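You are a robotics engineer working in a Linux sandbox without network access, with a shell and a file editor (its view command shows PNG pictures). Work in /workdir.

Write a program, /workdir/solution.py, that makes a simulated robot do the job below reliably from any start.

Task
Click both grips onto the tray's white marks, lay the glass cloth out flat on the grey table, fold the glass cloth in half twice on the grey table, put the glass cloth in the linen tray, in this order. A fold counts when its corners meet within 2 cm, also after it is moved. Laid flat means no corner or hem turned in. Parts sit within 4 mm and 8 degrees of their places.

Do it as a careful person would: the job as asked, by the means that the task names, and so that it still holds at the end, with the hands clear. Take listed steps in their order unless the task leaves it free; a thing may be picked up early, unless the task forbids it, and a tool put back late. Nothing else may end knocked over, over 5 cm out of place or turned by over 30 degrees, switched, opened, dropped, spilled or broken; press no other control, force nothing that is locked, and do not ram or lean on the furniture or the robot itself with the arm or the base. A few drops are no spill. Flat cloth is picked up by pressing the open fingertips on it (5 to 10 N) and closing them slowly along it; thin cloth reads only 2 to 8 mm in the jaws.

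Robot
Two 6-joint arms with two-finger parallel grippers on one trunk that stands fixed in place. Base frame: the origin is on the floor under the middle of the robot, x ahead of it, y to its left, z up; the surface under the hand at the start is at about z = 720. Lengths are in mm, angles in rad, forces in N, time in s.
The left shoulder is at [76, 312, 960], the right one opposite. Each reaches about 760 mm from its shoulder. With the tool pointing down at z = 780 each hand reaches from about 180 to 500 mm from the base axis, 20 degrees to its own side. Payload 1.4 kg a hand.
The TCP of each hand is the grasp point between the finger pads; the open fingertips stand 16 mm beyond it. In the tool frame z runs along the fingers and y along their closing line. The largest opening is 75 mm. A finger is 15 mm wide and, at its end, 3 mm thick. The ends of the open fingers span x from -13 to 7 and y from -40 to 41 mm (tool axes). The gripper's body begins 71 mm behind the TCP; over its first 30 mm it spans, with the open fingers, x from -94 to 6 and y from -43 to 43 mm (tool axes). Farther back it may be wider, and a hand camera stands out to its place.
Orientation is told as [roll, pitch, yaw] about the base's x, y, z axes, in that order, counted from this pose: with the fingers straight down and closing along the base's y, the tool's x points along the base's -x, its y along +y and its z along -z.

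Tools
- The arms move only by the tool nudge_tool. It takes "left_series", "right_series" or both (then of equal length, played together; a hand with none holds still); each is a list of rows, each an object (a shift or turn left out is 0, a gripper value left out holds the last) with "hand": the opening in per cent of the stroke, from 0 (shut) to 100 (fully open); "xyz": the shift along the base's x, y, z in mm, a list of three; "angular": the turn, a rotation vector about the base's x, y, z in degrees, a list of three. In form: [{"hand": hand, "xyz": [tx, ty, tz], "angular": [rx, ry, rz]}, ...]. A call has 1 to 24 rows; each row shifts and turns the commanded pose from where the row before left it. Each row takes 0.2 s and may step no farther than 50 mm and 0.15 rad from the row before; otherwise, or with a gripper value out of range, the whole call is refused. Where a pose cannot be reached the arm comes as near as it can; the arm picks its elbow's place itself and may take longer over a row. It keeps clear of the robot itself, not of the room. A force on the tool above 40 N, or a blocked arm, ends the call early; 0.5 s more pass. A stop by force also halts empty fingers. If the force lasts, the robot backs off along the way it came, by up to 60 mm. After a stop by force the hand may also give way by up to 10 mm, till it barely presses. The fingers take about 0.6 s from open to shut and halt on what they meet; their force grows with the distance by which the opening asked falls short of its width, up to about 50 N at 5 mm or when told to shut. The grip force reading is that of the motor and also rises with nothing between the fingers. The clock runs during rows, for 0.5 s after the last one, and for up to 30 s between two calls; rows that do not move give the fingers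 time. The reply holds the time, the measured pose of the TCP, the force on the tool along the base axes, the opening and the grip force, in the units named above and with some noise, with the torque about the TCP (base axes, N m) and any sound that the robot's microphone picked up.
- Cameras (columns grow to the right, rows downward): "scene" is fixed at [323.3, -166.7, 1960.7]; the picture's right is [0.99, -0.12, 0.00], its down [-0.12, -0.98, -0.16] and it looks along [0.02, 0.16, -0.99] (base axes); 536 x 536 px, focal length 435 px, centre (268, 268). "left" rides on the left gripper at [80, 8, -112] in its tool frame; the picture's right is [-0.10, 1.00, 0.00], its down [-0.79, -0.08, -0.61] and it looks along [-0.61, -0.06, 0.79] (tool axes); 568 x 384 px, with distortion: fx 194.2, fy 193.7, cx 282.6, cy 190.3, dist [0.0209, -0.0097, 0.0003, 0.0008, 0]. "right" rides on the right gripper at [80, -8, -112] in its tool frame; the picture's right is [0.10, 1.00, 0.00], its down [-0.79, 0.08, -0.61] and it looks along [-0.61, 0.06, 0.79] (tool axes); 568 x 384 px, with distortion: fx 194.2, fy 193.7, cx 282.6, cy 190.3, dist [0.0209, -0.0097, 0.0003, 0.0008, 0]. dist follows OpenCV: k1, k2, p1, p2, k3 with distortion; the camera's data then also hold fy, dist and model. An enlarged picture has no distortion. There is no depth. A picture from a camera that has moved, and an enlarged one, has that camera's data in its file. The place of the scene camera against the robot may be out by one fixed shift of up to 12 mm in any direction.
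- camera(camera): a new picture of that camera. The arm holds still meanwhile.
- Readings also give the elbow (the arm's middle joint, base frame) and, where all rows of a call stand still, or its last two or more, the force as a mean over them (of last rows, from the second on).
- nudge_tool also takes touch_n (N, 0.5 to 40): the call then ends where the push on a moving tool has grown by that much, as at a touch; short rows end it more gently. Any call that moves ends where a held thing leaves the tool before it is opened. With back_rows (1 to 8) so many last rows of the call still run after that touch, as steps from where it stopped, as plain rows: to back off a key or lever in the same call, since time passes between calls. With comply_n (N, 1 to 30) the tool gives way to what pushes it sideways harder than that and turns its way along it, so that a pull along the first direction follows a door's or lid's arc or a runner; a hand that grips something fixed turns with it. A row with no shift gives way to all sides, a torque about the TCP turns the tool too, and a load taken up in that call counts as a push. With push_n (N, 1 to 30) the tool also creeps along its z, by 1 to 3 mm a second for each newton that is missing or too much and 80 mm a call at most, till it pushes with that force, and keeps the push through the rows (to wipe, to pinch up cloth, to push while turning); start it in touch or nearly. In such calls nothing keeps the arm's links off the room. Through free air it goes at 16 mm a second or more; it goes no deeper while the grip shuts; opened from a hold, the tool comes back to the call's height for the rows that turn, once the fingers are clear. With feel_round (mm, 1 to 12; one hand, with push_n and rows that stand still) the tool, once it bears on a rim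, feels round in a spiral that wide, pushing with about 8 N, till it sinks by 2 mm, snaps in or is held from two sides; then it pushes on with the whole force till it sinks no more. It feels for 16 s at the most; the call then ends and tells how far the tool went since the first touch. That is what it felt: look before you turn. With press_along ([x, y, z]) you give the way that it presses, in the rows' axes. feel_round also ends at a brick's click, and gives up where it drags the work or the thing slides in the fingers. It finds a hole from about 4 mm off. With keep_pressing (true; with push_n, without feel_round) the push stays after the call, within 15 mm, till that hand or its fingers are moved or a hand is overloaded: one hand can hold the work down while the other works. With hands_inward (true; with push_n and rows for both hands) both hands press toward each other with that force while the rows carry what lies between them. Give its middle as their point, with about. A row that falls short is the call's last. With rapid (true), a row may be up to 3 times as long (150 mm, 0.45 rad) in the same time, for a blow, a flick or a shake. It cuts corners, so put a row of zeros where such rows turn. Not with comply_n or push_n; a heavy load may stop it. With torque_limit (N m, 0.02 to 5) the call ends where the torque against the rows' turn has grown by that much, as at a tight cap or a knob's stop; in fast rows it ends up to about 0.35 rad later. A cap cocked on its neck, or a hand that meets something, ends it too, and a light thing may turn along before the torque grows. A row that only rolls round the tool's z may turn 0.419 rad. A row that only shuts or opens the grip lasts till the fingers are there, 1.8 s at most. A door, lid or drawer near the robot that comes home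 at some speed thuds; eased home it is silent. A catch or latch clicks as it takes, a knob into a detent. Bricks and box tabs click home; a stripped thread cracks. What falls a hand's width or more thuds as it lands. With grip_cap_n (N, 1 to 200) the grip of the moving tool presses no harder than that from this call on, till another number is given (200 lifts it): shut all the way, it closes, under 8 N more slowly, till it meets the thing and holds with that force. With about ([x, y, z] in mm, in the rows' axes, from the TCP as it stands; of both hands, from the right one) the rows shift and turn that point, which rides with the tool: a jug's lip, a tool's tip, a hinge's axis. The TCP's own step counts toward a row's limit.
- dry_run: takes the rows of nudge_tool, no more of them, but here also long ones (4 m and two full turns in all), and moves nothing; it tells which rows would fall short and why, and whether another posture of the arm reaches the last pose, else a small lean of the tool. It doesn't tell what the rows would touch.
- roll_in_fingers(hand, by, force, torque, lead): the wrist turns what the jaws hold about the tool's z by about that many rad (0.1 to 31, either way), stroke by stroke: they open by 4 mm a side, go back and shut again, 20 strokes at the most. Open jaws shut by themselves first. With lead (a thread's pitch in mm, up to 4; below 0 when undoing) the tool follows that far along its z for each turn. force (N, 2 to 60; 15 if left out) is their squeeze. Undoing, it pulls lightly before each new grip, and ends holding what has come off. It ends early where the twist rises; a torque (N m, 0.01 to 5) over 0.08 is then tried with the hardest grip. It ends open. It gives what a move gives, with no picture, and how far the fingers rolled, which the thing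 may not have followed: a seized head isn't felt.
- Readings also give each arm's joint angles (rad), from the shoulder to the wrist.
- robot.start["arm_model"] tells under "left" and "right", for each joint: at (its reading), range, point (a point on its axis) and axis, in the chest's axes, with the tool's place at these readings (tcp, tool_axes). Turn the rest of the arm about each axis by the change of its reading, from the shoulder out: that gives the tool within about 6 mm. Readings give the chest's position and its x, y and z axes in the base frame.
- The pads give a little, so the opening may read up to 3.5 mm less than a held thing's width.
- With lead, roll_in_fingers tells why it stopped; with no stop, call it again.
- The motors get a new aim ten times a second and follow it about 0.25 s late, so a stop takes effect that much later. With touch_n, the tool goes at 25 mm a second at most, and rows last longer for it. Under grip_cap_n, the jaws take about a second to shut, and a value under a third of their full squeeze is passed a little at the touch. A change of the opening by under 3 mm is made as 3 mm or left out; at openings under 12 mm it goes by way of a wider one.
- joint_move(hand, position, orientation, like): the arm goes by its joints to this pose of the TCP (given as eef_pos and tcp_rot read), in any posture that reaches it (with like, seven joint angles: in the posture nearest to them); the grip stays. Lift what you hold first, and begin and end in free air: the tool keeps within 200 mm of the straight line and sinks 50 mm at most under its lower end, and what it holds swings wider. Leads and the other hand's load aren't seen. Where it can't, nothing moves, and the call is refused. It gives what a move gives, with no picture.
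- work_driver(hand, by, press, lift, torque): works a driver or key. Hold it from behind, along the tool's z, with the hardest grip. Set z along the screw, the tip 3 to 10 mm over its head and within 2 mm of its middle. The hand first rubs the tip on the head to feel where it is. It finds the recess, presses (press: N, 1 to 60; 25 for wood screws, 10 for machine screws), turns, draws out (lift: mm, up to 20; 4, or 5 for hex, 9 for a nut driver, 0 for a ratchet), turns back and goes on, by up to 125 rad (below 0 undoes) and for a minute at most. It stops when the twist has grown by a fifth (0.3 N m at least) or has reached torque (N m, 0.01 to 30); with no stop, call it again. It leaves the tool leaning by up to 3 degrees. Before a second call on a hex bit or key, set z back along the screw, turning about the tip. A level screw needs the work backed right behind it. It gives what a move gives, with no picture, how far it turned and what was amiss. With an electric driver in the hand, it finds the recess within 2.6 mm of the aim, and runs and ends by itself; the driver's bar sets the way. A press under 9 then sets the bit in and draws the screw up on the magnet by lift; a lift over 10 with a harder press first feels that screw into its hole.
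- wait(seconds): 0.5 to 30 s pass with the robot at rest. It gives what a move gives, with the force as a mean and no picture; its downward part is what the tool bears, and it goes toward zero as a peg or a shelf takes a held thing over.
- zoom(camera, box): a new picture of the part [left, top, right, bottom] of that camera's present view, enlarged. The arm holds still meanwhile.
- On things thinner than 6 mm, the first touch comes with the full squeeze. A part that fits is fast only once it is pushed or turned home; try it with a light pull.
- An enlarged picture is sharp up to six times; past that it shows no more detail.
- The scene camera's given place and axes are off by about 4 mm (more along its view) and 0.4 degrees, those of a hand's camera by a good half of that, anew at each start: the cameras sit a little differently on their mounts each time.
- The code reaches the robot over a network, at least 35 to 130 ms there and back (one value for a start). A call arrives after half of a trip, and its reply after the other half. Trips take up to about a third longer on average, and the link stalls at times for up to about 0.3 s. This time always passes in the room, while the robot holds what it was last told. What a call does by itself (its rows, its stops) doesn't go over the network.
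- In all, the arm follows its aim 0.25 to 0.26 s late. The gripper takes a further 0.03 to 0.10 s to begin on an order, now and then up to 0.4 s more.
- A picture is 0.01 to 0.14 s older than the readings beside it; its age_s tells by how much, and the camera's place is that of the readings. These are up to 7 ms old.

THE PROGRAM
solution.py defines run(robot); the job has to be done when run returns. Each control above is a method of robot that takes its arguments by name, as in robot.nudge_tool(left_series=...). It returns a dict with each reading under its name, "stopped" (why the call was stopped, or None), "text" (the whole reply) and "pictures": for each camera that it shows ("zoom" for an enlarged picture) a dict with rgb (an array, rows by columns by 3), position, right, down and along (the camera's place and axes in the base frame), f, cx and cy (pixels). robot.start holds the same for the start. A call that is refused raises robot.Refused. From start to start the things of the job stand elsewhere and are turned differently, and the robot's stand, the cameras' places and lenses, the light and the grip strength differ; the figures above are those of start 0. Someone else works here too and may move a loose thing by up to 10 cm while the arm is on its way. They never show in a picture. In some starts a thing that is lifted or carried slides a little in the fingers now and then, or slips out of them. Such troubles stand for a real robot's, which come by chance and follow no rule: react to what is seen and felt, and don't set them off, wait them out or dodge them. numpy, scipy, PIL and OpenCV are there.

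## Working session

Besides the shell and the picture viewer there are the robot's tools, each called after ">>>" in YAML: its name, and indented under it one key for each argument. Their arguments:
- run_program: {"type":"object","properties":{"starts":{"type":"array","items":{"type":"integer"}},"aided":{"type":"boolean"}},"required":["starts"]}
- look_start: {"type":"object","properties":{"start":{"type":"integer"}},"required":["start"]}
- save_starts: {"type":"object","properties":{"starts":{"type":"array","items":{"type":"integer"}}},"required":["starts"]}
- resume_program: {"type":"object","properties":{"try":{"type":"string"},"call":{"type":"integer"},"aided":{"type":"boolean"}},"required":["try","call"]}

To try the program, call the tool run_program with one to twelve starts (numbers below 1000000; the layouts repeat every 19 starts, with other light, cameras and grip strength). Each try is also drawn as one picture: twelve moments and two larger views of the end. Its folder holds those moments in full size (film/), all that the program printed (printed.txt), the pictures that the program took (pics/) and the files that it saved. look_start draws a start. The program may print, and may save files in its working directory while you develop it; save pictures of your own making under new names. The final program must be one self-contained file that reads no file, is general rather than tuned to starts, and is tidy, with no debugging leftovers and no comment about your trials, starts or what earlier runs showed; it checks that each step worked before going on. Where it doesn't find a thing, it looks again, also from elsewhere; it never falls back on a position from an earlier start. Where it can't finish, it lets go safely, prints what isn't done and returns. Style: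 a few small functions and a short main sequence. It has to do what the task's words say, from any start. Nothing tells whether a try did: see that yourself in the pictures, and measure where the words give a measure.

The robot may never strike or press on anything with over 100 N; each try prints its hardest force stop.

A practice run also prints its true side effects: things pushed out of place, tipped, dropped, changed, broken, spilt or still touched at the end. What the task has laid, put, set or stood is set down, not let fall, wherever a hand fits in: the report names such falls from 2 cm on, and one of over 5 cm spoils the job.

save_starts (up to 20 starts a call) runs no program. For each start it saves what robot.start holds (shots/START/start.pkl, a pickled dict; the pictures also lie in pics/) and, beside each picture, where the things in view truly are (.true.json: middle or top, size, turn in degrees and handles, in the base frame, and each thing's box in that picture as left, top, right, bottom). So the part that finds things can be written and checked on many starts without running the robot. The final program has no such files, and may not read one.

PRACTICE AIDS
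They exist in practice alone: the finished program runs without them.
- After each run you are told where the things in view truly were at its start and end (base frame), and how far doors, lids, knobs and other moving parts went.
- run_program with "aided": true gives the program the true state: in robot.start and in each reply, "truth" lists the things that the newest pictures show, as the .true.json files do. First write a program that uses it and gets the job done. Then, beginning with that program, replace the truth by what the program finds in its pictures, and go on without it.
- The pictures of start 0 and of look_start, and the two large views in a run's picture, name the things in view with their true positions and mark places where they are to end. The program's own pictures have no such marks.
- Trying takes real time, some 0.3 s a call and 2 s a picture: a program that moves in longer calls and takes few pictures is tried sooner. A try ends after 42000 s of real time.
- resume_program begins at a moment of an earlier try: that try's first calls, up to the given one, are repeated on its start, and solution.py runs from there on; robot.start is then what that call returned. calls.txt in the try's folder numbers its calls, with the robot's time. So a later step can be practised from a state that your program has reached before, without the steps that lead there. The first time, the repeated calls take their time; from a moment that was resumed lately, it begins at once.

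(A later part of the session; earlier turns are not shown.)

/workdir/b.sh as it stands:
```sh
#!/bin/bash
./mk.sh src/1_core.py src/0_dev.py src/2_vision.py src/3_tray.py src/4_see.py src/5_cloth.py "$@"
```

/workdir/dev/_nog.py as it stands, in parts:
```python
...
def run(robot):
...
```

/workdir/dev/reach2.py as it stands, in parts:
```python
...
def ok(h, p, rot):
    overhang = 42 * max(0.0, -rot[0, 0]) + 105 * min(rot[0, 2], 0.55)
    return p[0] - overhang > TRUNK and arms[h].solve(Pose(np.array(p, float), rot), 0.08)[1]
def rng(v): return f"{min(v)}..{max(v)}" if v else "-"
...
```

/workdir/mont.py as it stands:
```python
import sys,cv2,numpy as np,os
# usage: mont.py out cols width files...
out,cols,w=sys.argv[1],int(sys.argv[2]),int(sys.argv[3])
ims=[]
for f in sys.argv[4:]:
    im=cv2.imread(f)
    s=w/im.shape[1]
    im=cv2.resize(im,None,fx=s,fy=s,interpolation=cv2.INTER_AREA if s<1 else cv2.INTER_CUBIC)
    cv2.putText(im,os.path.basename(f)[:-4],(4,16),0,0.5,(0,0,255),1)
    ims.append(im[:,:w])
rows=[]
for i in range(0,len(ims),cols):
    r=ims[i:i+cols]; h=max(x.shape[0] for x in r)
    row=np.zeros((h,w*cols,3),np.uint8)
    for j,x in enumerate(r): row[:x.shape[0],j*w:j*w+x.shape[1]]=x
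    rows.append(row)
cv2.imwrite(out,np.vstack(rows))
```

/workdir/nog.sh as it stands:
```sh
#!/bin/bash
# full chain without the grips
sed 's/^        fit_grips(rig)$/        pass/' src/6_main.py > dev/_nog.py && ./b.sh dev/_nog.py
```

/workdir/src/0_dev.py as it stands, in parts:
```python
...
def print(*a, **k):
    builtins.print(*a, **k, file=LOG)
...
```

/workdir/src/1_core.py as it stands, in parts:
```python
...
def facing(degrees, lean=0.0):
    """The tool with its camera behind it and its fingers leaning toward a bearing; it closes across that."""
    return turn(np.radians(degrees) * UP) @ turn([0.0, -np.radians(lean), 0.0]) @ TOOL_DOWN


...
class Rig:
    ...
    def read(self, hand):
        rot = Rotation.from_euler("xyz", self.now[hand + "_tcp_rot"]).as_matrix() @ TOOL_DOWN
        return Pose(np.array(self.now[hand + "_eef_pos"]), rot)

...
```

>>> run_program:
  starts: [0,1,3,4,6,7,8,10]
  aided: true

```text
start 0: the program ran to its end; ended at 309 s after 263 calls; force stops 0; side effects: none; picture: runs/100_start0/film.png
truly, at the start (base frame, mm): linen tray middle [442.0, 261.0, 740.0], turned -90.0 degrees; tray grip middle [393.0, 281.0, 736.0], turned -90.0 degrees; tray grip middle [492.0, 241.0, 736.0], turned -90.0 degrees; glass cloth middle [489.0, -268.0, 738.0], its own corners [[434.0, -154.0, 721.0], [576.0, -178.0, 721.0], [482.0, -300.0, 743.0], [325.0, -360.0, 722.0]], 30% lying open; grey table top [597.0, -61.0, 720.0], turned -90.0 degrees; linen tray top [442.0, 261.0, 725.0], turned 0.0 degrees
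truly, at the end (base frame, mm): linen tray middle [442.0, 261.0, 740.0], turned -90.0 degrees; glass cloth middle [447.0, 261.0, 738.0], its own corners [[332.0, 194.0, 727.0], [337.0, 190.0, 726.0], [330.0, 193.0, 752.0], [330.0, 191.0, 749.0]], 24% lying open; grey table top [597.0, -61.0, 720.0], turned -90.0 degrees; linen tray top [442.0, 261.0, 725.0], turned 0.0 degrees

start 1: the program ran to its end; ended at 289 s after 241 calls; force stops 0; side effects: none; picture: runs/100_start1/film.png
truly, at the start (base frame, mm): linen tray middle [440.0, 248.0, 740.0], turned -91.0 degrees; tray grip middle [391.0, 270.0, 736.0], turned -91.0 degrees; tray grip middle [490.0, 227.0, 736.0], turned -91.0 degrees; glass cloth middle [489.0, -268.0, 738.0], its own corners [[434.0, -154.0, 721.0], [576.0, -178.0, 721.0], [482.0, -300.0, 743.0], [325.0, -360.0, 722.0]], 30% lying open; grey table top [597.0, -61.0, 720.0], turned -90.0 degrees; linen tray top [440.0, 248.0, 725.0], turned -1.0 degrees
truly, at the end (base frame, mm): linen tray middle [440.0, 248.0, 740.0], turned -91.0 degrees; glass cloth middle [447.0, 259.0, 741.0], its own corners [[330.0, 192.0, 727.0], [342.0, 200.0, 726.0], [326.0, 198.0, 738.0], [326.0, 188.0, 730.0]], 24% lying open; grey table top [597.0, -61.0, 720.0], turned -90.0 degrees; linen tray top [440.0, 248.0, 725.0], turned -1.0 degrees

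start 3: the program ran to its end; ended at 277 s after 255 calls; force stops 0; side effects: none; picture: runs/100_start3/film.png
truly, at the start (base frame, mm): linen tray middle [454.0, 299.0, 740.0], turned -93.0 degrees; tray grip middle [405.0, 321.0, 736.0], turned -93.0 degrees; tray grip middle [503.0, 276.0, 736.0], turned -93.0 degrees; glass cloth middle [489.0, -218.0, 738.0], its own corners [[434.0, -104.0, 721.0], [576.0, -128.0, 721.0], [482.0, -250.0, 743.0], [325.0, -310.0, 722.0]], 30% lying open; grey table top [597.0, -11.0, 720.0], turned -90.0 degrees; linen tray top [454.0, 299.0, 725.0], turned -3.0 degrees
truly, at the end (base frame, mm): linen tray middle [454.0, 299.0, 740.0], turned -93.0 degrees; glass cloth middle [458.0, 294.0, 738.0], its own corners [[323.0, 250.0, 726.0], [336.0, 238.0, 726.0], [336.0, 263.0, 734.0], [330.0, 232.0, 726.0]], 25% lying open; grey table top [597.0, -11.0, 720.0], turned -90.0 degrees; linen tray top [454.0, 299.0, 725.0], turned -3.0 degrees

start 4: the program ran to its end; ended at 266 s after 230 calls; force stops 0; side effects: none; picture: runs/100_start4/film.png
truly, at the start (base frame, mm): linen tray middle [390.0, 259.0, 740.0], turned -89.0 degrees; tray grip middle [339.0, 278.0, 736.0], turned -89.0 degrees; tray grip middle [440.0, 240.0, 736.0], turned -89.0 degrees; glass cloth middle [439.0, -268.0, 738.0], its own corners [[384.0, -154.0, 721.0], [526.0, -178.0, 721.0], [432.0, -300.0, 743.0], [275.0, -360.0, 722.0]], 30% lying open; grey table top [547.0, -61.0, 720.0], turned -90.0 degrees; linen tray top [390.0, 259.0, 725.0], turned 1.0 degrees
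truly, at the end (base frame, mm): linen tray middle [390.0, 259.0, 740.0], turned -89.0 degrees; glass cloth middle [400.0, 258.0, 737.0], its own corners [[285.0, 176.0, 726.0], [293.0, 185.0, 726.0], [287.0, 206.0, 739.0], [284.0, 192.0, 729.0]], 25% lying open; grey table top [547.0, -61.0, 720.0], turned -90.0 degrees; linen tray top [390.0, 259.0, 725.0], turned 1.0 degrees

start 6: the program ran to its end; ended at 254 s after 229 calls; force stops 0; side effects: none; picture: runs/100_start6/film.png
truly, at the start (base frame, mm): linen tray middle [392.0, 369.0, 740.0], turned -91.0 degrees; tray grip middle [343.0, 390.0, 736.0], turned -91.0 degrees; tray grip middle [442.0, 348.0, 736.0], turned -91.0 degrees; glass cloth middle [439.0, -168.0, 738.0], its own corners [[384.0, -54.0, 721.0], [526.0, -78.0, 721.0], [432.0, -200.0, 743.0], [275.0, -260.0, 722.0]], 30% lying open; grey table top [547.0, 39.0, 720.0], turned -90.0 degrees; linen tray top [392.0, 369.0, 725.0], turned -1.0 degrees
truly, at the end (base frame, mm): linen tray middle [392.0, 369.0, 740.0], turned -91.0 degrees; glass cloth middle [388.0, 383.0, 741.0], its own corners [[297.0, 312.0, 731.0], [296.0, 320.0, 726.0], [267.0, 327.0, 728.0], [266.0, 325.0, 726.0]], 24% lying open; grey table top [547.0, 39.0, 720.0], turned -90.0 degrees; linen tray top [392.0, 369.0, 725.0], turned -1.0 degrees

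start 7: the program ran to its end; ended at 301 s after 278 calls; force stops 0; side effects: none; picture: runs/100_start7/film.png
truly, at the start (base frame, mm): linen tray middle [392.0, 319.0, 740.0], turned -91.0 degrees; tray grip middle [343.0, 340.0, 736.0], turned -91.0 degrees; tray grip middle [442.0, 298.0, 736.0], turned -91.0 degrees; glass cloth middle [439.0, -218.0, 738.0], its own corners [[384.0, -104.0, 721.0], [526.0, -128.0, 721.0], [432.0, -250.0, 743.0], [275.0, -310.0, 722.0]], 30% lying open; grey table top [547.0, -11.0, 720.0], turned -90.0 degrees; linen tray top [392.0, 319.0, 725.0], turned -1.0 degrees
truly, at the end (base frame, mm): linen tray middle [392.0, 319.0, 740.0], turned -91.0 degrees; tray grip middle [343.0, 340.0, 736.0], turned -91.0 degrees; tray grip middle [442.0, 298.0, 736.0], turned -91.0 degrees; glass cloth middle [454.0, -120.0, 722.0], its own corners [[288.0, 127.0, 721.0], [618.0, 121.0, 721.0], [611.0, -371.0, 721.0], [328.0, -303.0, 721.0]], 95% lying open; grey table top [547.0, -11.0, 720.0], turned -90.0 degrees; linen tray top [392.0, 319.0, 725.0], turned -1.0 degrees
FAILED the cloth is not folded in the tray

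start 8: the program ran to its end; ended at 318 s after 274 calls; force stops 0; side effects: none; picture: runs/100_start8/film.png
truly, at the start (base frame, mm): linen tray middle [446.0, 254.0, 740.0], turned -87.0 degrees; tray grip middle [395.0, 271.0, 736.0], turned -87.0 degrees; tray grip middle [497.0, 237.0, 736.0], turned -87.0 degrees; glass cloth middle [489.0, -268.0, 738.0], its own corners [[434.0, -154.0, 721.0], [576.0, -178.0, 721.0], [482.0, -300.0, 743.0], [325.0, -360.0, 722.0]], 30% lying open; grey table top [597.0, -61.0, 720.0], turned -90.0 degrees; linen tray top [446.0, 254.0, 725.0], turned 3.0 degrees
truly, at the end (base frame, mm): linen tray middle [446.0, 254.0, 740.0], turned -87.0 degrees; tray grip middle [494.0, 236.0, 738.0], turned -87.0 degrees; glass cloth middle [458.0, 265.0, 739.0], its own corners [[351.0, 180.0, 726.0], [361.0, 183.0, 726.0], [352.0, 188.0, 734.0], [352.0, 181.0, 728.0]], 24% lying open; grey table top [597.0, -61.0, 720.0], turned -90.0 degrees; linen tray top [446.0, 254.0, 725.0], turned 3.0 degrees

start 10: the program ran to its end; ended at 292 s after 252 calls; force stops 0; side effects: none; picture: runs/100_start10/film.png
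truly, at the start (base frame, mm): linen tray middle [401.0, 353.0, 740.0], turned -92.0 degrees; tray grip middle [352.0, 375.0, 736.0], turned -92.0 degrees; tray grip middle [450.0, 331.0, 736.0], turned -92.0 degrees; glass cloth middle [439.0, -168.0, 738.0], its own corners [[384.0, -54.0, 721.0], [526.0, -78.0, 721.0], [432.0, -200.0, 743.0], [275.0, -260.0, 722.0]], 30% lying open; grey table top [547.0, 39.0, 720.0], turned -90.0 degrees; linen tray top [401.0, 353.0, 725.0], turned -2.0 degrees
truly, at the end (base frame, mm): linen tray middle [401.0, 353.0, 740.0], turned -92.0 degrees; glass cloth middle [408.0, 344.0, 738.0], its own corners [[279.0, 293.0, 726.0], [298.0, 315.0, 726.0], [281.0, 302.0, 730.0], [280.0, 311.0, 726.0]], 24% lying open; grey table top [547.0, 39.0, 720.0], turned -90.0 degrees; linen tray top [401.0, 353.0, 725.0], turned -2.0 degrees
```

```bash
cd /workdir && ./st.py 100
```

```text
100_start0 t 308.4 grips ; spread 0.42 h62 ; spread w2.8 w2.3 0.97 h13 ; fold1 w2.8/2.5 [-8,4,1][-4,11,0] 9/12 ; fold2 w4.1 [-17,11,-18][-12,12,-22] 27/28|9/6|33/22 ; stow w4.1 !the fingers do not hold the cloth. [-8,7,-28][-4,2,-30] 30/30|9/4|33/28 ; stow w4.6 [2,3,-22][7,-3,-26] 22/27|6/4|25/24
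100_start1 t 288.5 grips ; spread 0.42 h63 ; spread w2.6 w2.0 1.0 h6 ; fold1 w2.6/2.0 [-10,3,0][-9,1,1] 10/9 ; fold2 w5.8 [-4,4,-4][-4,6,-7] 7/10|10/12|18/7 ; stow w5.8 [4,4,-3][16,2,-12] 6/20|14/13|13/20
100_start3 t 276.2 grips ; spread 0.42 h62 ; spread w0.0 w1.7 w2.8 0.98 h8 ; fold1 w2.8/1.7 [11,18,0][-38,12,0] 21/40 ; fold2 w2.8 [15,13,-2][-31,-6,-11] 20/33|19/38|27/7 ; stow w4.5 [-7,18,0][0,-25,-8] 19/26|18/33|20/8
100_start4 t 264.8 grips ; spread 0.41 h56 ; spread w2.1 w2.8 0.98 h9 ; fold1 w2.4/2.4 [-6,12,1][-19,6,0] 13/20 ; fold2 w2.8 [-22,3,-9][-32,-1,-18] 24/37|13/19|42/21 ; stow w5.6 [1,-16,-3][6,-21,-13] 16/25|12/17|33/12
100_start6 t 253.6 grips ; spread 0.41 h64 ; spread w2.2 w2.0 0.97 h12 ; fold1 w2.2/2.2 [-9,26,0][-7,6,6] 28/11 ; fold2 w8.0 [-7,-1,-8][-6,-21,-22] 11/31|27/17|27/28 ; stow w7.4 [31,-13,5][29,-7,-2] 34/30|9/3|34/30
100_start7 t 280.4 grips ; spread 0.39 h68 ; spread w1.7 w2.6 0.97 h19 ; spread w3.1 w2.6 0.95 h24 ; spread !the corner is no longer there. 0.95 h24 ; spread !the corner is no longer there. 0.95 h24 ; spread !the corner is no longer there. 0.95 h23 ; spread !the corner is no longer there. 0.95 h23 ; spread !the corner is no longer there. 0.95 h23 ; spread !the corner is no longer there. ?
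100_start8 t 317.2 grips ; spread 0.41 h63 ; spread w2.7 !the corner is no longer there. 0.43 h60 ; spread w2.4 w2.0 0.97 h11 ; fold1 w2.7/2.4 [-7,5,1][-10,9,0] 9/13 ; fold2 w5.4 [-8,6,-4][-13,3,-7] 11/15|9/13|23/5 ; stow w5.1 [-1,-1,-2][9,-5,-8] 2/13|10/9|11/9
100_start10 t 291.5 grips ; spread 0.41 h62 ; spread w1.8 w2.3 0.99 h7 ; fold1 w2.5/2.5 [-26,6,0][-34,9,0] 27/35 ; fold2 w4.8 [-19,8,-13][19,8,-22] 24/30|28/15|26/16 ; stow w4.1 !the fingers do not hold the cloth. [-11,3,-26][27,-7,-31] 28/42|34/8|32/34 ; stow w4.8 [-1,-18,0][17,13,-4] 18/22|29/10|10/18
```

View /workdir/runs/100_start0/film.png

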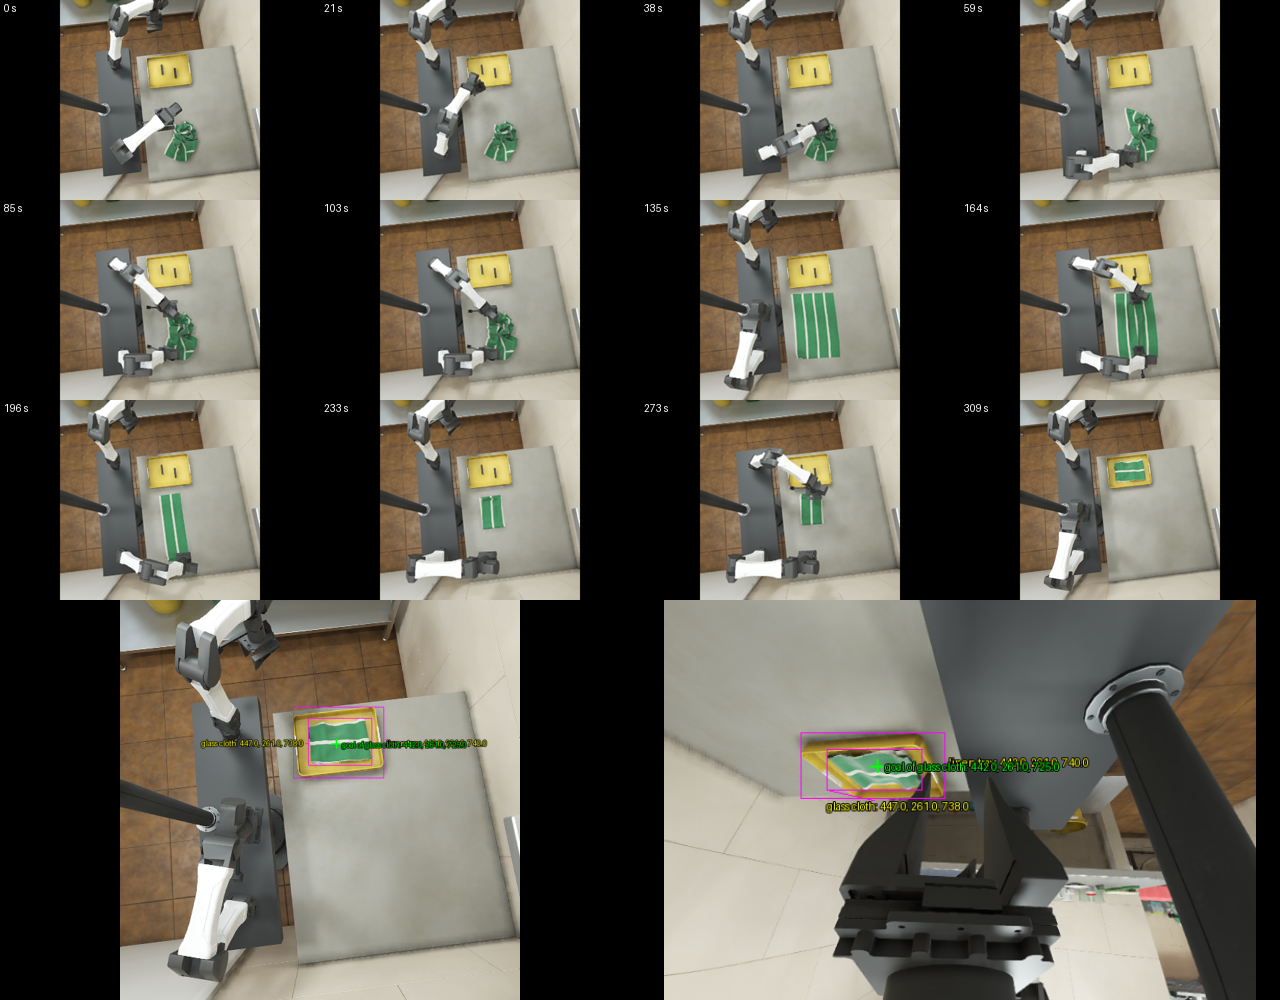

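```bash
cd /workdir; ls runs/100_start0 | tr '\n' ' '; echo; sed -n '/STEP fold1/,/STEP stow/p' runs/100_start0/log.txt | cut -c1-220 | grep -v "STATE\|tray\|holding"
```

```text
calls.txt d001_loc_left.png d002_loc_left.png d003_loc_right.png d004_loc_right.png d005_cloth.png d006_close.png d007_peek.png d008_cloth.png d009_close.png d010_close.png d011_peek.png d012_peek.png d013_close.png d014_close.png d015_peek.png d016_peek.png d017_peek.png d018_peek.png d019_peek.png d020_cloth.png d021_loc_left.png d022_loc_right.png d023_loc_left.png d024_loc_right.png d025_peek.png d026_peek.png d027_peek.png d028_peek.png d029_peek.png d030_cloth.png d031_loc_right.png d032_loc_right.png d033_peek.png d034_peek.png d035_peek.png d036_cloth.png d037_loc_left.png d038_loc_left.png d039_peek.png d040_peek.png d041_cloth.png d042_loc_left.png d043_loc_left.png d044_peek.png d045_peek.png d046_peek.png d047_peek.png d048_cloth.png film film.png log.txt pics printed.txt solution.py 
STEP fold1
   locate#21 left chg [ 3.9  3.8 -1.5] [ 0.5 -0.6  0.1] err [-1.  -4.1 -1.2] [ 1.1  1.3 -3.3] sd [0.6 0.7 0.5] [0.4 0.2 0.1] fit 891 / 900 chi 2.3
   locate#22 right chg [-4.5 10.6 -3. ] [ 1.   0.7 -0.4] err [  4.9 -10.1   0.9] [-2.   0.2  1.9] sd [0.6 0.7 0.5] [0.3 0.2 0.1] fit 1032 / 1052 chi 9.1
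   locate#23 left chg [1.4 1.6 0.7] [-0.1  0.   0.1] err [ 2.4 -0.2 -2.7] [ 1.7  0.7 -3.3] sd [0.4 0.3 0.4] [0.3 0.1 0.1] fit 825 / 857 chi 1.9
   locate#24 right chg [-0.1  2.1  0. ] [ 0.  -0.1 -0. ] err [-0.2  0.9 -1.4] [-1.   1.   1.5] sd [0.3 0.3 0.3] [0.3 0.1 0.1] fit 863 / 911 chi 1.7
   border {'left': np.float64(2.0), 'right': np.float64(-3.75)}
      felt [(np.float64(2.1), np.float64(0.56)), (np.float64(1.6), np.float64(-0.4))] [15.6, 12.6] [array([ 1.3, -1.2, -0.2]), array([ 1.1,  0.2, -0.2])]
      felt [(np.float64(0.3), np.float64(0.42)), (np.float64(0.3), np.float64(-0.34))] [16.0, 13.0] [array([ 1.8, -0.9,  0. ]), array([ 1.4, -0.4, -0. ])]
   peek pressed [[452, 61, 737], [430, -389, 736]] c0 [281  95 721] 0-3 [ 10 485   0] 1-2 [ 23 485   1] 0-1 [-333   25   -1] 3-2 [-320   25    0]
   peek pinched [2.8, 2.5] [[449, 62, 754], [430, -388, 758]] c0 [300  95 721] 0-3 [ 18 488   0] 1-2 [ 23 493   0] 0-1 [-295   18    0] 3-2 [-290   23    0]
   peek hang [] c0 [272  81 736] 0-3 [-10 489 -15] 1-2 [  3 490  -8] 0-1 [-18   7  -4] 3-2 [-5  8  3]
   TRUE cloth [[342, 78, 722], [350, 74, 721], [351, -421, 721], [347, -410, 721]] 0.51 735.0 01,12,23,30,02,13: [  9.  495.   11.7 488.  499.1 484. ] {}
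   box [ 432.5 -174.   722. ] [496. 159.] -90.0 folds 1
STEP fold2
   locate#31 right chg [-2.4 -1.2 -2. ] [-0.6  0.6 -0.6] err [ 3.1  2.5 -0.9] [-1.2  0.4  1.2] sd [0.5 0.6 0.9] [0.2 0.2 0.1] fit 1213 / 1318 chi 2.3
   locate#32 right chg [ 0.4  0.2 -0. ] [ 0.1 -0.1  0. ] err [-0.1  1.7 -2.1] [-1.8  1.   0.6] sd [0.3 0.3 0.6] [0.2 0.3 0.1] fit 1178 / 1286 chi 0.1
      felt [(np.float64(1.9), np.float64(0.38))] [12.7] [array([-1.4, -0.4, -0.2])]
   peek pressed [[431, -403, 737]] c0 [342  78 722] 0-3 [ -5 488   1] 1-2 [ -1 495   0] 0-1 [-8  4  1] 3-2 [-4 11  0]
   peek pinched [4.1] [[430, -402, 757]] c0 [342  62 722] 0-3 [-20 489  -2] 1-2 [-16 490   0] 0-1 [-7  3  1] 3-2 [-3  4  3]
      end [-16 -14 -14 -15 -15 -17 -16 -16 -17 -17]
      end [0 1 1 1 1 1 1 1 1 1]
   at -66 excess 4.0
      end [-1 -1 -1 -1 -1 -2 -2 -2 -2 -3]
   at -59 excess 1.0
   peek opened [[434, 3, 754]] c0 [342  62 722] 0-3 [-23  89 -12] 1-2 [-24  95  -6] 0-1 [-8  3  1] 3-2 [-9  9  7]
   TRUE cloth [[342, 62, 722], [350, 59, 721], [362, 47, 743], [359, 51, 740]] 0.26 744.0 01,12,23,30,02,13: [ 8.6 27.8  5.8 27.1 32.6 22.5] {}
   box [428.2 -65.6 722. ] [255.3 155.9] 87.5 folds 2
STEP stow
```

```bash
cd /workdir && cat > pk.py <<'EOF'
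#!/usr/bin/env python3
# pk.py RUN step cols width [starts...] : montage of the pictures that a step saved (peeks and the cloth after it)
import sys, glob, re, subprocess, os
n, step, cols, width, *starts = sys.argv[1:]
files = []
for d in sorted(glob.glob(f"runs/{n}_start*"), key=lambda d: int(d.split("start")[1])):
    if starts and d.split("start")[1] not in starts: continue
    pics = sorted(glob.glob(d + "/d[0-9]*.png"))
    cloths = [i for i, p in enumerate(pics) if p.endswith("_cloth.png")]
    steps, k = [], -1
    for l in open(d + "/log.txt"):
        if "TRUE cloth" in l: k += 1
        if l.startswith("STEP") and l.split()[1] == step: steps.append(k)
    if not steps: continue
    k = steps[-1] if step == "spread" else steps[0]
    part = pics[cloths[k] + 1:(cloths[k + 1] + 1 if k + 1 < len(cloths) else None)]
    files += [p for p in part if "loc_" not in p and "close" not in p]
subprocess.run(["python3", "mont.py", "m.png", cols, width, *files])
print(len(files))
EOF
chmod +x pk.py; ./pk.py 100 fold2 4 330 0 1 4 6 8 10
```

```text
24
```

View /workdir/m.png

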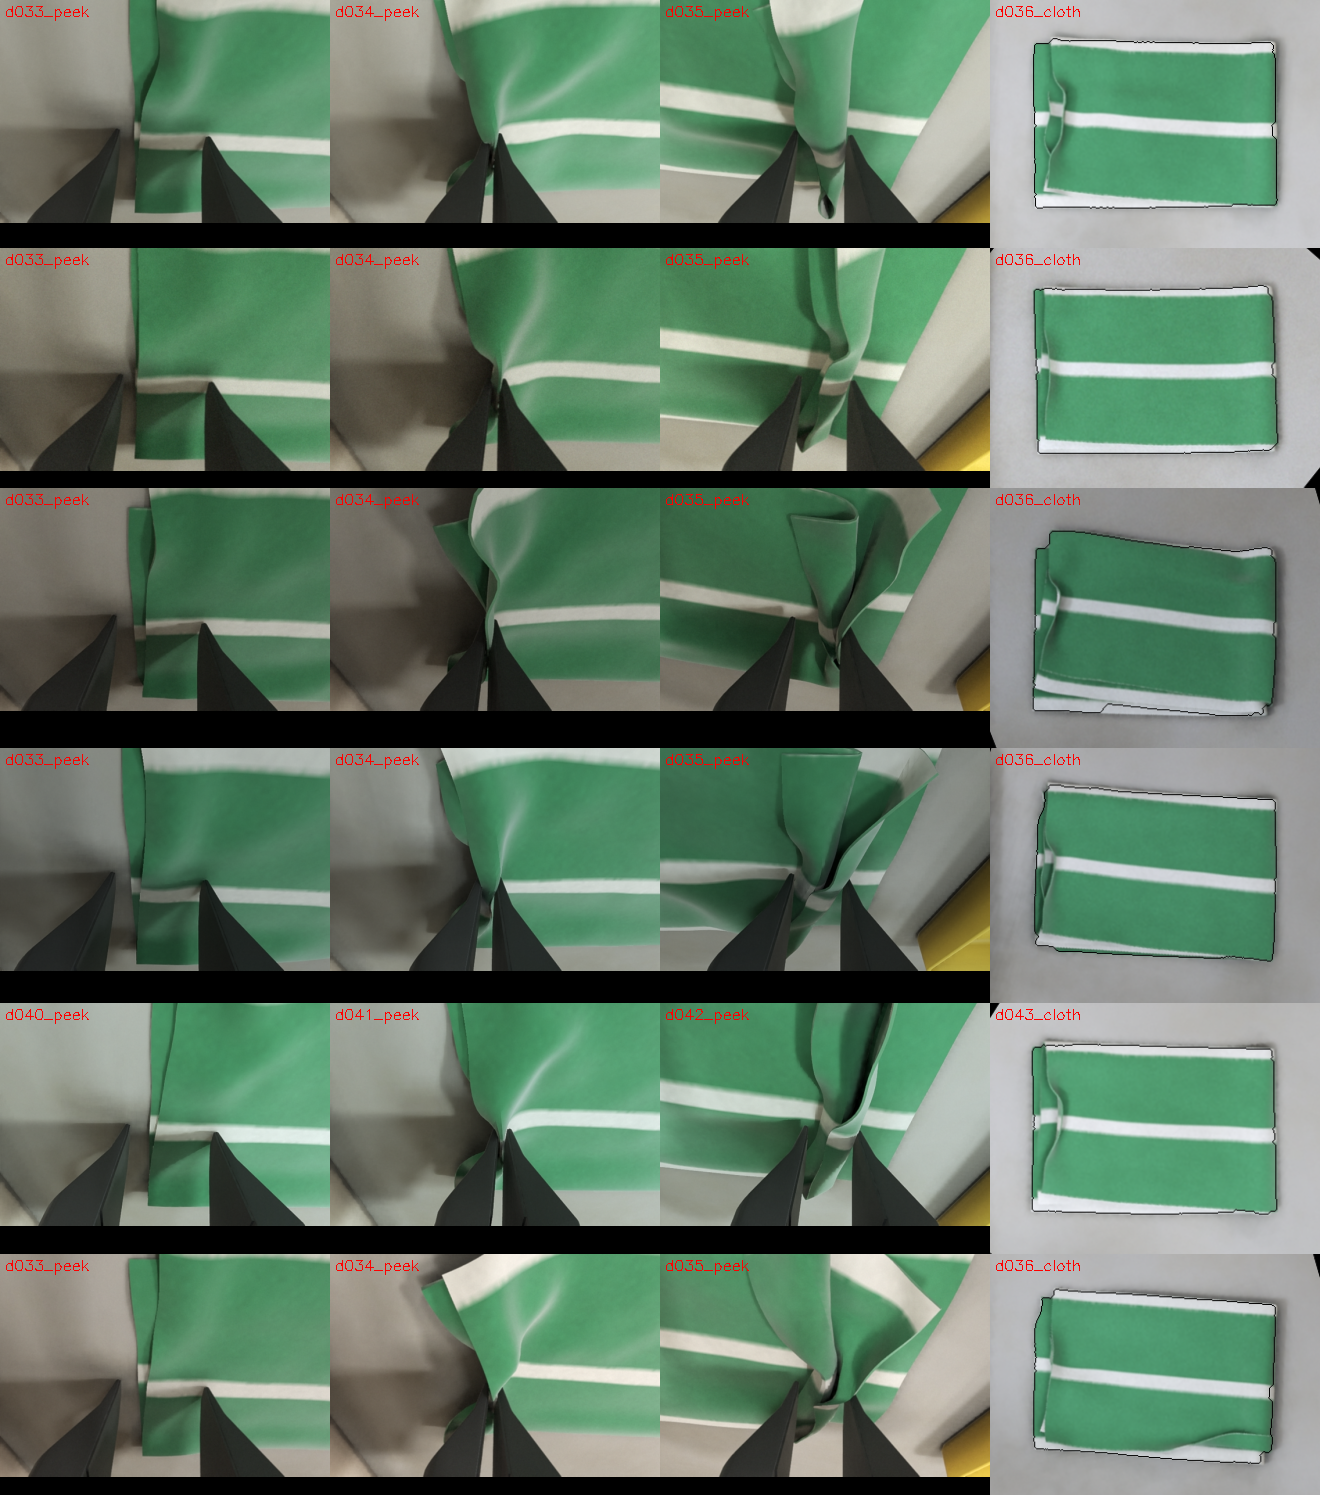

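```bash
cd /workdir && for s in 0 1 3 4 6 8 10; do echo "== $s"; sed -n '/STEP fold1/,/STEP fold2/p' runs/100_start$s/log.txt | grep "border\|peek\|TRUE" | sed 's/np.float64//g; s/01,12.*//; s/  */ /g' | cut -c1-170; done; ./pk.py 100 fold1 6 230 0 3 4 6 10
```

```text
== 0
 border {'left': (2.0), 'right': (-3.75)}
 peek pressed [[452, 61, 737], [430, -389, 736]] c0 [281 95 721] 0-3 [ 10 485 0] 1-2 [ 23 485 1] 0-1 [-333 25 -1] 3-2 [-320 25 0]
 peek pinched [2.8, 2.5] [[449, 62, 754], [430, -388, 758]] c0 [300 95 721] 0-3 [ 18 488 0] 1-2 [ 23 493 0] 0-1 [-295 18 0] 3-2 [-290 23 0]
 peek hang [] c0 [272 81 736] 0-3 [-10 489 -15] 1-2 [ 3 490 -8] 0-1 [-18 7 -4] 3-2 [-5 8 3]
 TRUE cloth [[342, 78, 722], [350, 74, 721], [351, -421, 721], [347, -410, 721]] 0.51 735.0 
== 1
 border {'left': (1.25), 'right': (0.0)}
 peek pressed [[440, 48, 736], [446, -412, 737]] c0 [284 62 721] 0-3 [ -8 492 0] 1-2 [ -4 489 1] 0-1 [-333 3 -1] 3-2 [-329 0 0]
 peek pinched [2.6, 2.0] [[440, 50, 758], [448, -414, 759]] c0 [299 63 721] 0-3 [-13 496 0] 1-2 [-11 495 0] 0-1 [-295 -2 0] 3-2 [-293 -3 0]
 peek hang [] c0 [281 68 742] 0-3 [-15 495 -8] 1-2 [ -1 492 -5] 0-1 [-20 5 -4] 3-2 [-6 2 -1]
 TRUE cloth [[354, 62, 721], [364, 59, 721], [374, -436, 721], [365, -435, 722]] 0.51 737.0 
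== 3
 border {'left': (2.25), 'right': (-1.25)}
 peek pressed [[459, 93, 737], [463, -361, 737]] c0 [289 122 721] 0-3 [ 1 491 0] 1-2 [ -2 484 1] 0-1 [-330 13 -1] 3-2 [-333 6 0]
 peek pinched [2.8, 1.7] [[458, 95, 753], [461, -361, 755]] c0 [328 130 721] 0-3 [ 40 493 0] 1-2 [ 17 494 0] 0-1 [-273 17 0] 3-2 [-296 18 0]
 peek hang [] c0 [270 125 758] 0-3 [ 6 493 33] 1-2 [ 23 487 -14] 0-1 [-18 22 15] 3-2 [ -1 16 -32]
 TRUE cloth [[360, 123, 721], [349, 105, 721], [364, -386, 721], [326, -374, 721]] 0.51 738.0 
== 4
 border {'left': (1.25), 'right': (-0.5)}
 peek pressed [[449, 67, 737], [439, -393, 737]] c0 [291 86 721] 0-3 [ 7 492 -1] 1-2 [ 12 490 0] 0-1 [-332 14 0] 3-2 [-327 12 1]
 peek pinched [2.4, 2.4] [[448, 68, 754], [437, -393, 757]] c0 [311 90 721] 0-3 [ 14 498 -1] 1-2 [ 42 490 0] 0-1 [-291 25 0] 3-2 [-263 17 1]
 peek hang [] c0 [258 79 738] 0-3 [-22 491 -11] 1-2 [ 9 492 -26] 0-1 [-32 11 0] 3-2 [ -1 12 -15]
 TRUE cloth [[358, 79, 722], [364, 67, 721], [372, -423, 721], [353, -417, 721]] 0.51 737.0 
== 6
 border {'left': (1.0), 'right': (-0.75)}
 peek pressed [[447, 162, 736], [427, -288, 736]] c0 [278 185 721] 0-3 [ 13 483 -3] 1-2 [ 20 489 0] 0-1 [-333 14 0] 3-2 [-326 20 3]
 peek pinched [2.2, 2.2] [[446, 162, 752], [425, -290, 756]] c0 [314 192 721] 0-3 [ 41 487 -4] 1-2 [ 24 493 0] 0-1 [-275 17 0] 3-2 [-292 23 4]
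 peek hang [] c0 [274 192 761] 0-3 [ 11 493 15] 1-2 [ 15 486 -2] 0-1 [-20 14 17] 3-2 [-16 7 0]
 TRUE cloth [[361, 193, 721], [370, 167, 721], [350, -306, 721], [343, -300, 727]] 0.51 737.0 
== 8
 border {'left': (0.5), 'right': (-0.75)}
 peek pressed [[442, 42, 737], [434, -417, 737]] c0 [284 63 721] 0-3 [ -1 483 0] 1-2 [ 2 486 1] 0-1 [-332 13 -1] 3-2 [-329 16 0]
 peek pinched [2.7, 2.4] [[440, 44, 756], [435, -417, 760]] c0 [301 63 721] 0-3 [ -2 489 0] 1-2 [ -2 494 0] 0-1 [-295 7 0] 3-2 [-295 12 0]
 peek hang [] c0 [271 70 743] 0-3 [-31 485 2] 1-2 [ -6 489 2] 0-1 [-29 9 -2] 3-2 [-4 13 -2]
 TRUE cloth [[360, 69, 722], [367, 64, 721], [377, -431, 721], [367, -422, 721]] 0.51 737.0 
== 10
 border {'left': (1.0), 'right': (-0.75)}
 peek pressed [[452, 156, 737], [448, -301, 737]] c0 [282 170 721] 0-3 [ 2 486 0] 1-2 [ 3 486 0] 0-1 [-331 8 0] 3-2 [-330 8 0]
 peek pinched [2.5, 2.5] [[453, 156, 759], [447, -301, 756]] c0 [324 174 721] 0-3 [ 29 486 0] 1-2 [ 2 495 0] 0-1 [-268 6 0] 3-2 [-295 15 0]
 peek hang [] c0 [271 172 764] 0-3 [ -8 491 16] 1-2 [ 8 488 -1] 0-1 [-22 14 18] 3-2 [-6 11 1]
 TRUE cloth [[362, 169, 721], [388, 163, 721], [381, -329, 721], [347, -320, 721]] 0.49 732.0 
30
```

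View /workdir/m.png

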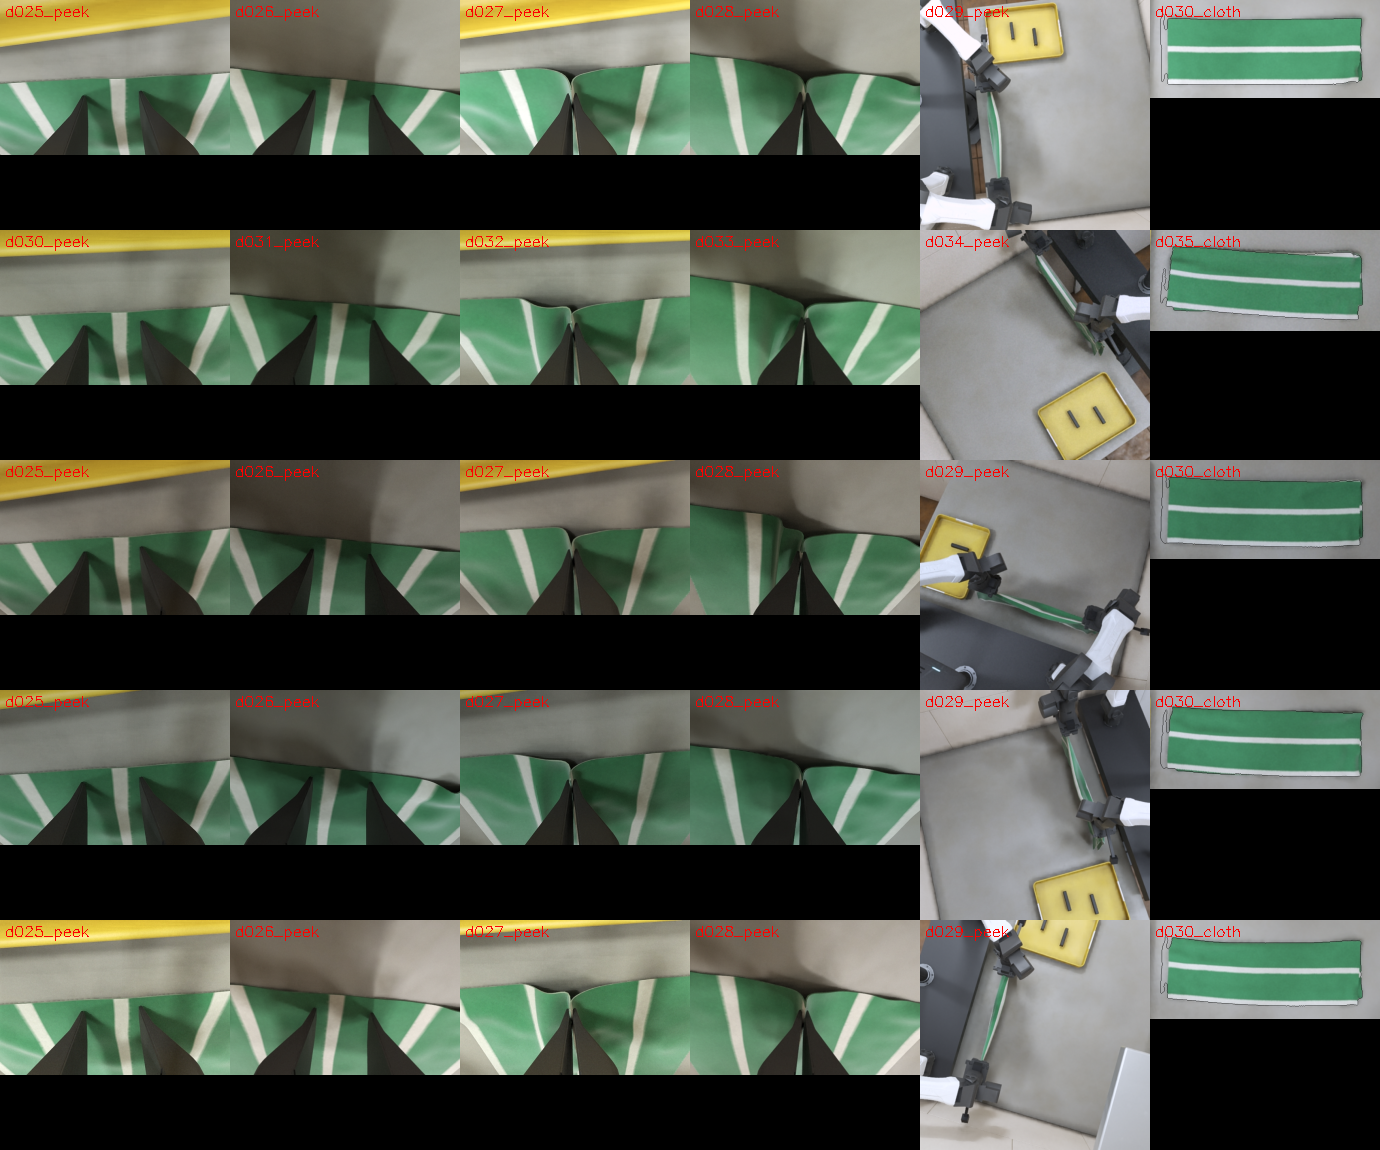

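```bash
cd /workdir; cat dev/reach2.py | head -40; grep -n "STATE" runs/100_start1/log.txt | cut -c1-40; head -5 runs/100_start1/calls.txt; tail -3 runs/100_start1/calls.txt | cut -c1-200
```

```text
import pickle, sys, numpy as np, glob
src = open("/workdir/src/1_core.py").read()
exec(src)
st = pickle.load(open(glob.glob("/workdir/shots/*/start.pkl")[0], "rb"))
arms = {h: Arm(st["arm_model"][h], np.array(st["chest position"])) for h in HANDS}
def tilted(rot, way, degrees): return turn(np.radians(degrees) * np.cross(UP, way)) @ rot
def ok(h, p, rot):
    overhang = 42 * max(0.0, -rot[0, 0]) + 105 * min(rot[0, 2], 0.55)
    return p[0] - overhang > TRUNK and arms[h].solve(Pose(np.array(p, float), rot), 0.08)[1]
def rng(v): return f"{min(v)}..{max(v)}" if v else "-"
if __name__ == "__main__":
    for x in (370, 410, 450):
        for y, z in ((-200, 737), (-200, 900), (-200, 1000), (-100, 1000), (0, 1000), (90, 1000), (50, 940), (-100, 860), (-250, 745)):
            print(x, y, z, "lean", rng([l for l in range(-20, 80, 4) if ok("right", (x, y, z), facing(0, l))]), "| tilt(+y fingers) at lean 25:", rng([t for t in range(-60, 62, 4) if ok("right", (x, y, z), tilted(facing(0, 25), heading(-90), t))]), "lean35", rng([t for t in range(-60, 62, 4) if ok("right", (x, y, z), tilted(facing(0, 35), heading(-90), t))]))
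12:STATE 25.0 {'state': [-0.01044, 0.000
22:STATE 46.9 {'state': [-0.01146, 0.000
42:STATE 129.7 {'state': [-0.0113, 0.003
64:STATE 184.9 {'state': [-0.00664, 0.00
80:STATE 232.2 {'state': [-0.00579, 0.00
97:STATE 288.5 {'state': [-0.00261, -0.0
1 1.3 s nudge_tool
2 4.4 s nudge_tool
3 4.5 s zoom
4 4.6 s zoom
5 8.2 s nudge_tool
239 288.7 s zoom
240 289.1 s zoom
241 289.3 s zoom
```

```bash
cd /workdir && cat > dev/reach3.py <<'EOF'
exec(open("/workdir/dev/reach2.py").read().split('if __name__')[0])
for deg in (90, -90):
  for x in (380, 430):
    print("facing", deg, "x", x, " | ".join(f"{y},{z-720}: " + rng([l for l in range(-64, 80, 4) if ok("right", (x, y, z), facing(deg, l))]) for y, z in ((-410, 737), (-300, 737), (-330, 860), (-200, 920), (-100, 900), (-50, 790), (50, 770), (160, 770))))
EOF
python3 dev/reach3.py
```

```text
facing 90 x 380 -410,17: -64..20 | -300,17: -64..44 | -330,140: -64..40 | -200,200: -36..68 | -100,180: -20..76 | -50,70: -24..76 | 50,50: -4..76 | 160,50: 20..76
facing 90 x 430 -410,17: -64..24 | -300,17: -64..48 | -330,140: -64..44 | -200,200: -28..72 | -100,180: -12..76 | -50,70: -16..76 | 50,50: 4..76 | 160,50: 32..76
facing -90 x 380 -410,17: -56..72 | -300,17: -64..44 | -330,140: -64..52 | -200,200: -64..20 | -100,180: -64..-8 | -50,70: - | 50,50: - | 160,50: -
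facing -90 x 430 -410,17: -52..72 | -300,17: -64..48 | -330,140: -56..56 | -200,200: -64..28 | -100,180: -64..0 | -50,70: -56..-24 | 50,50: - | 160,50: -
```

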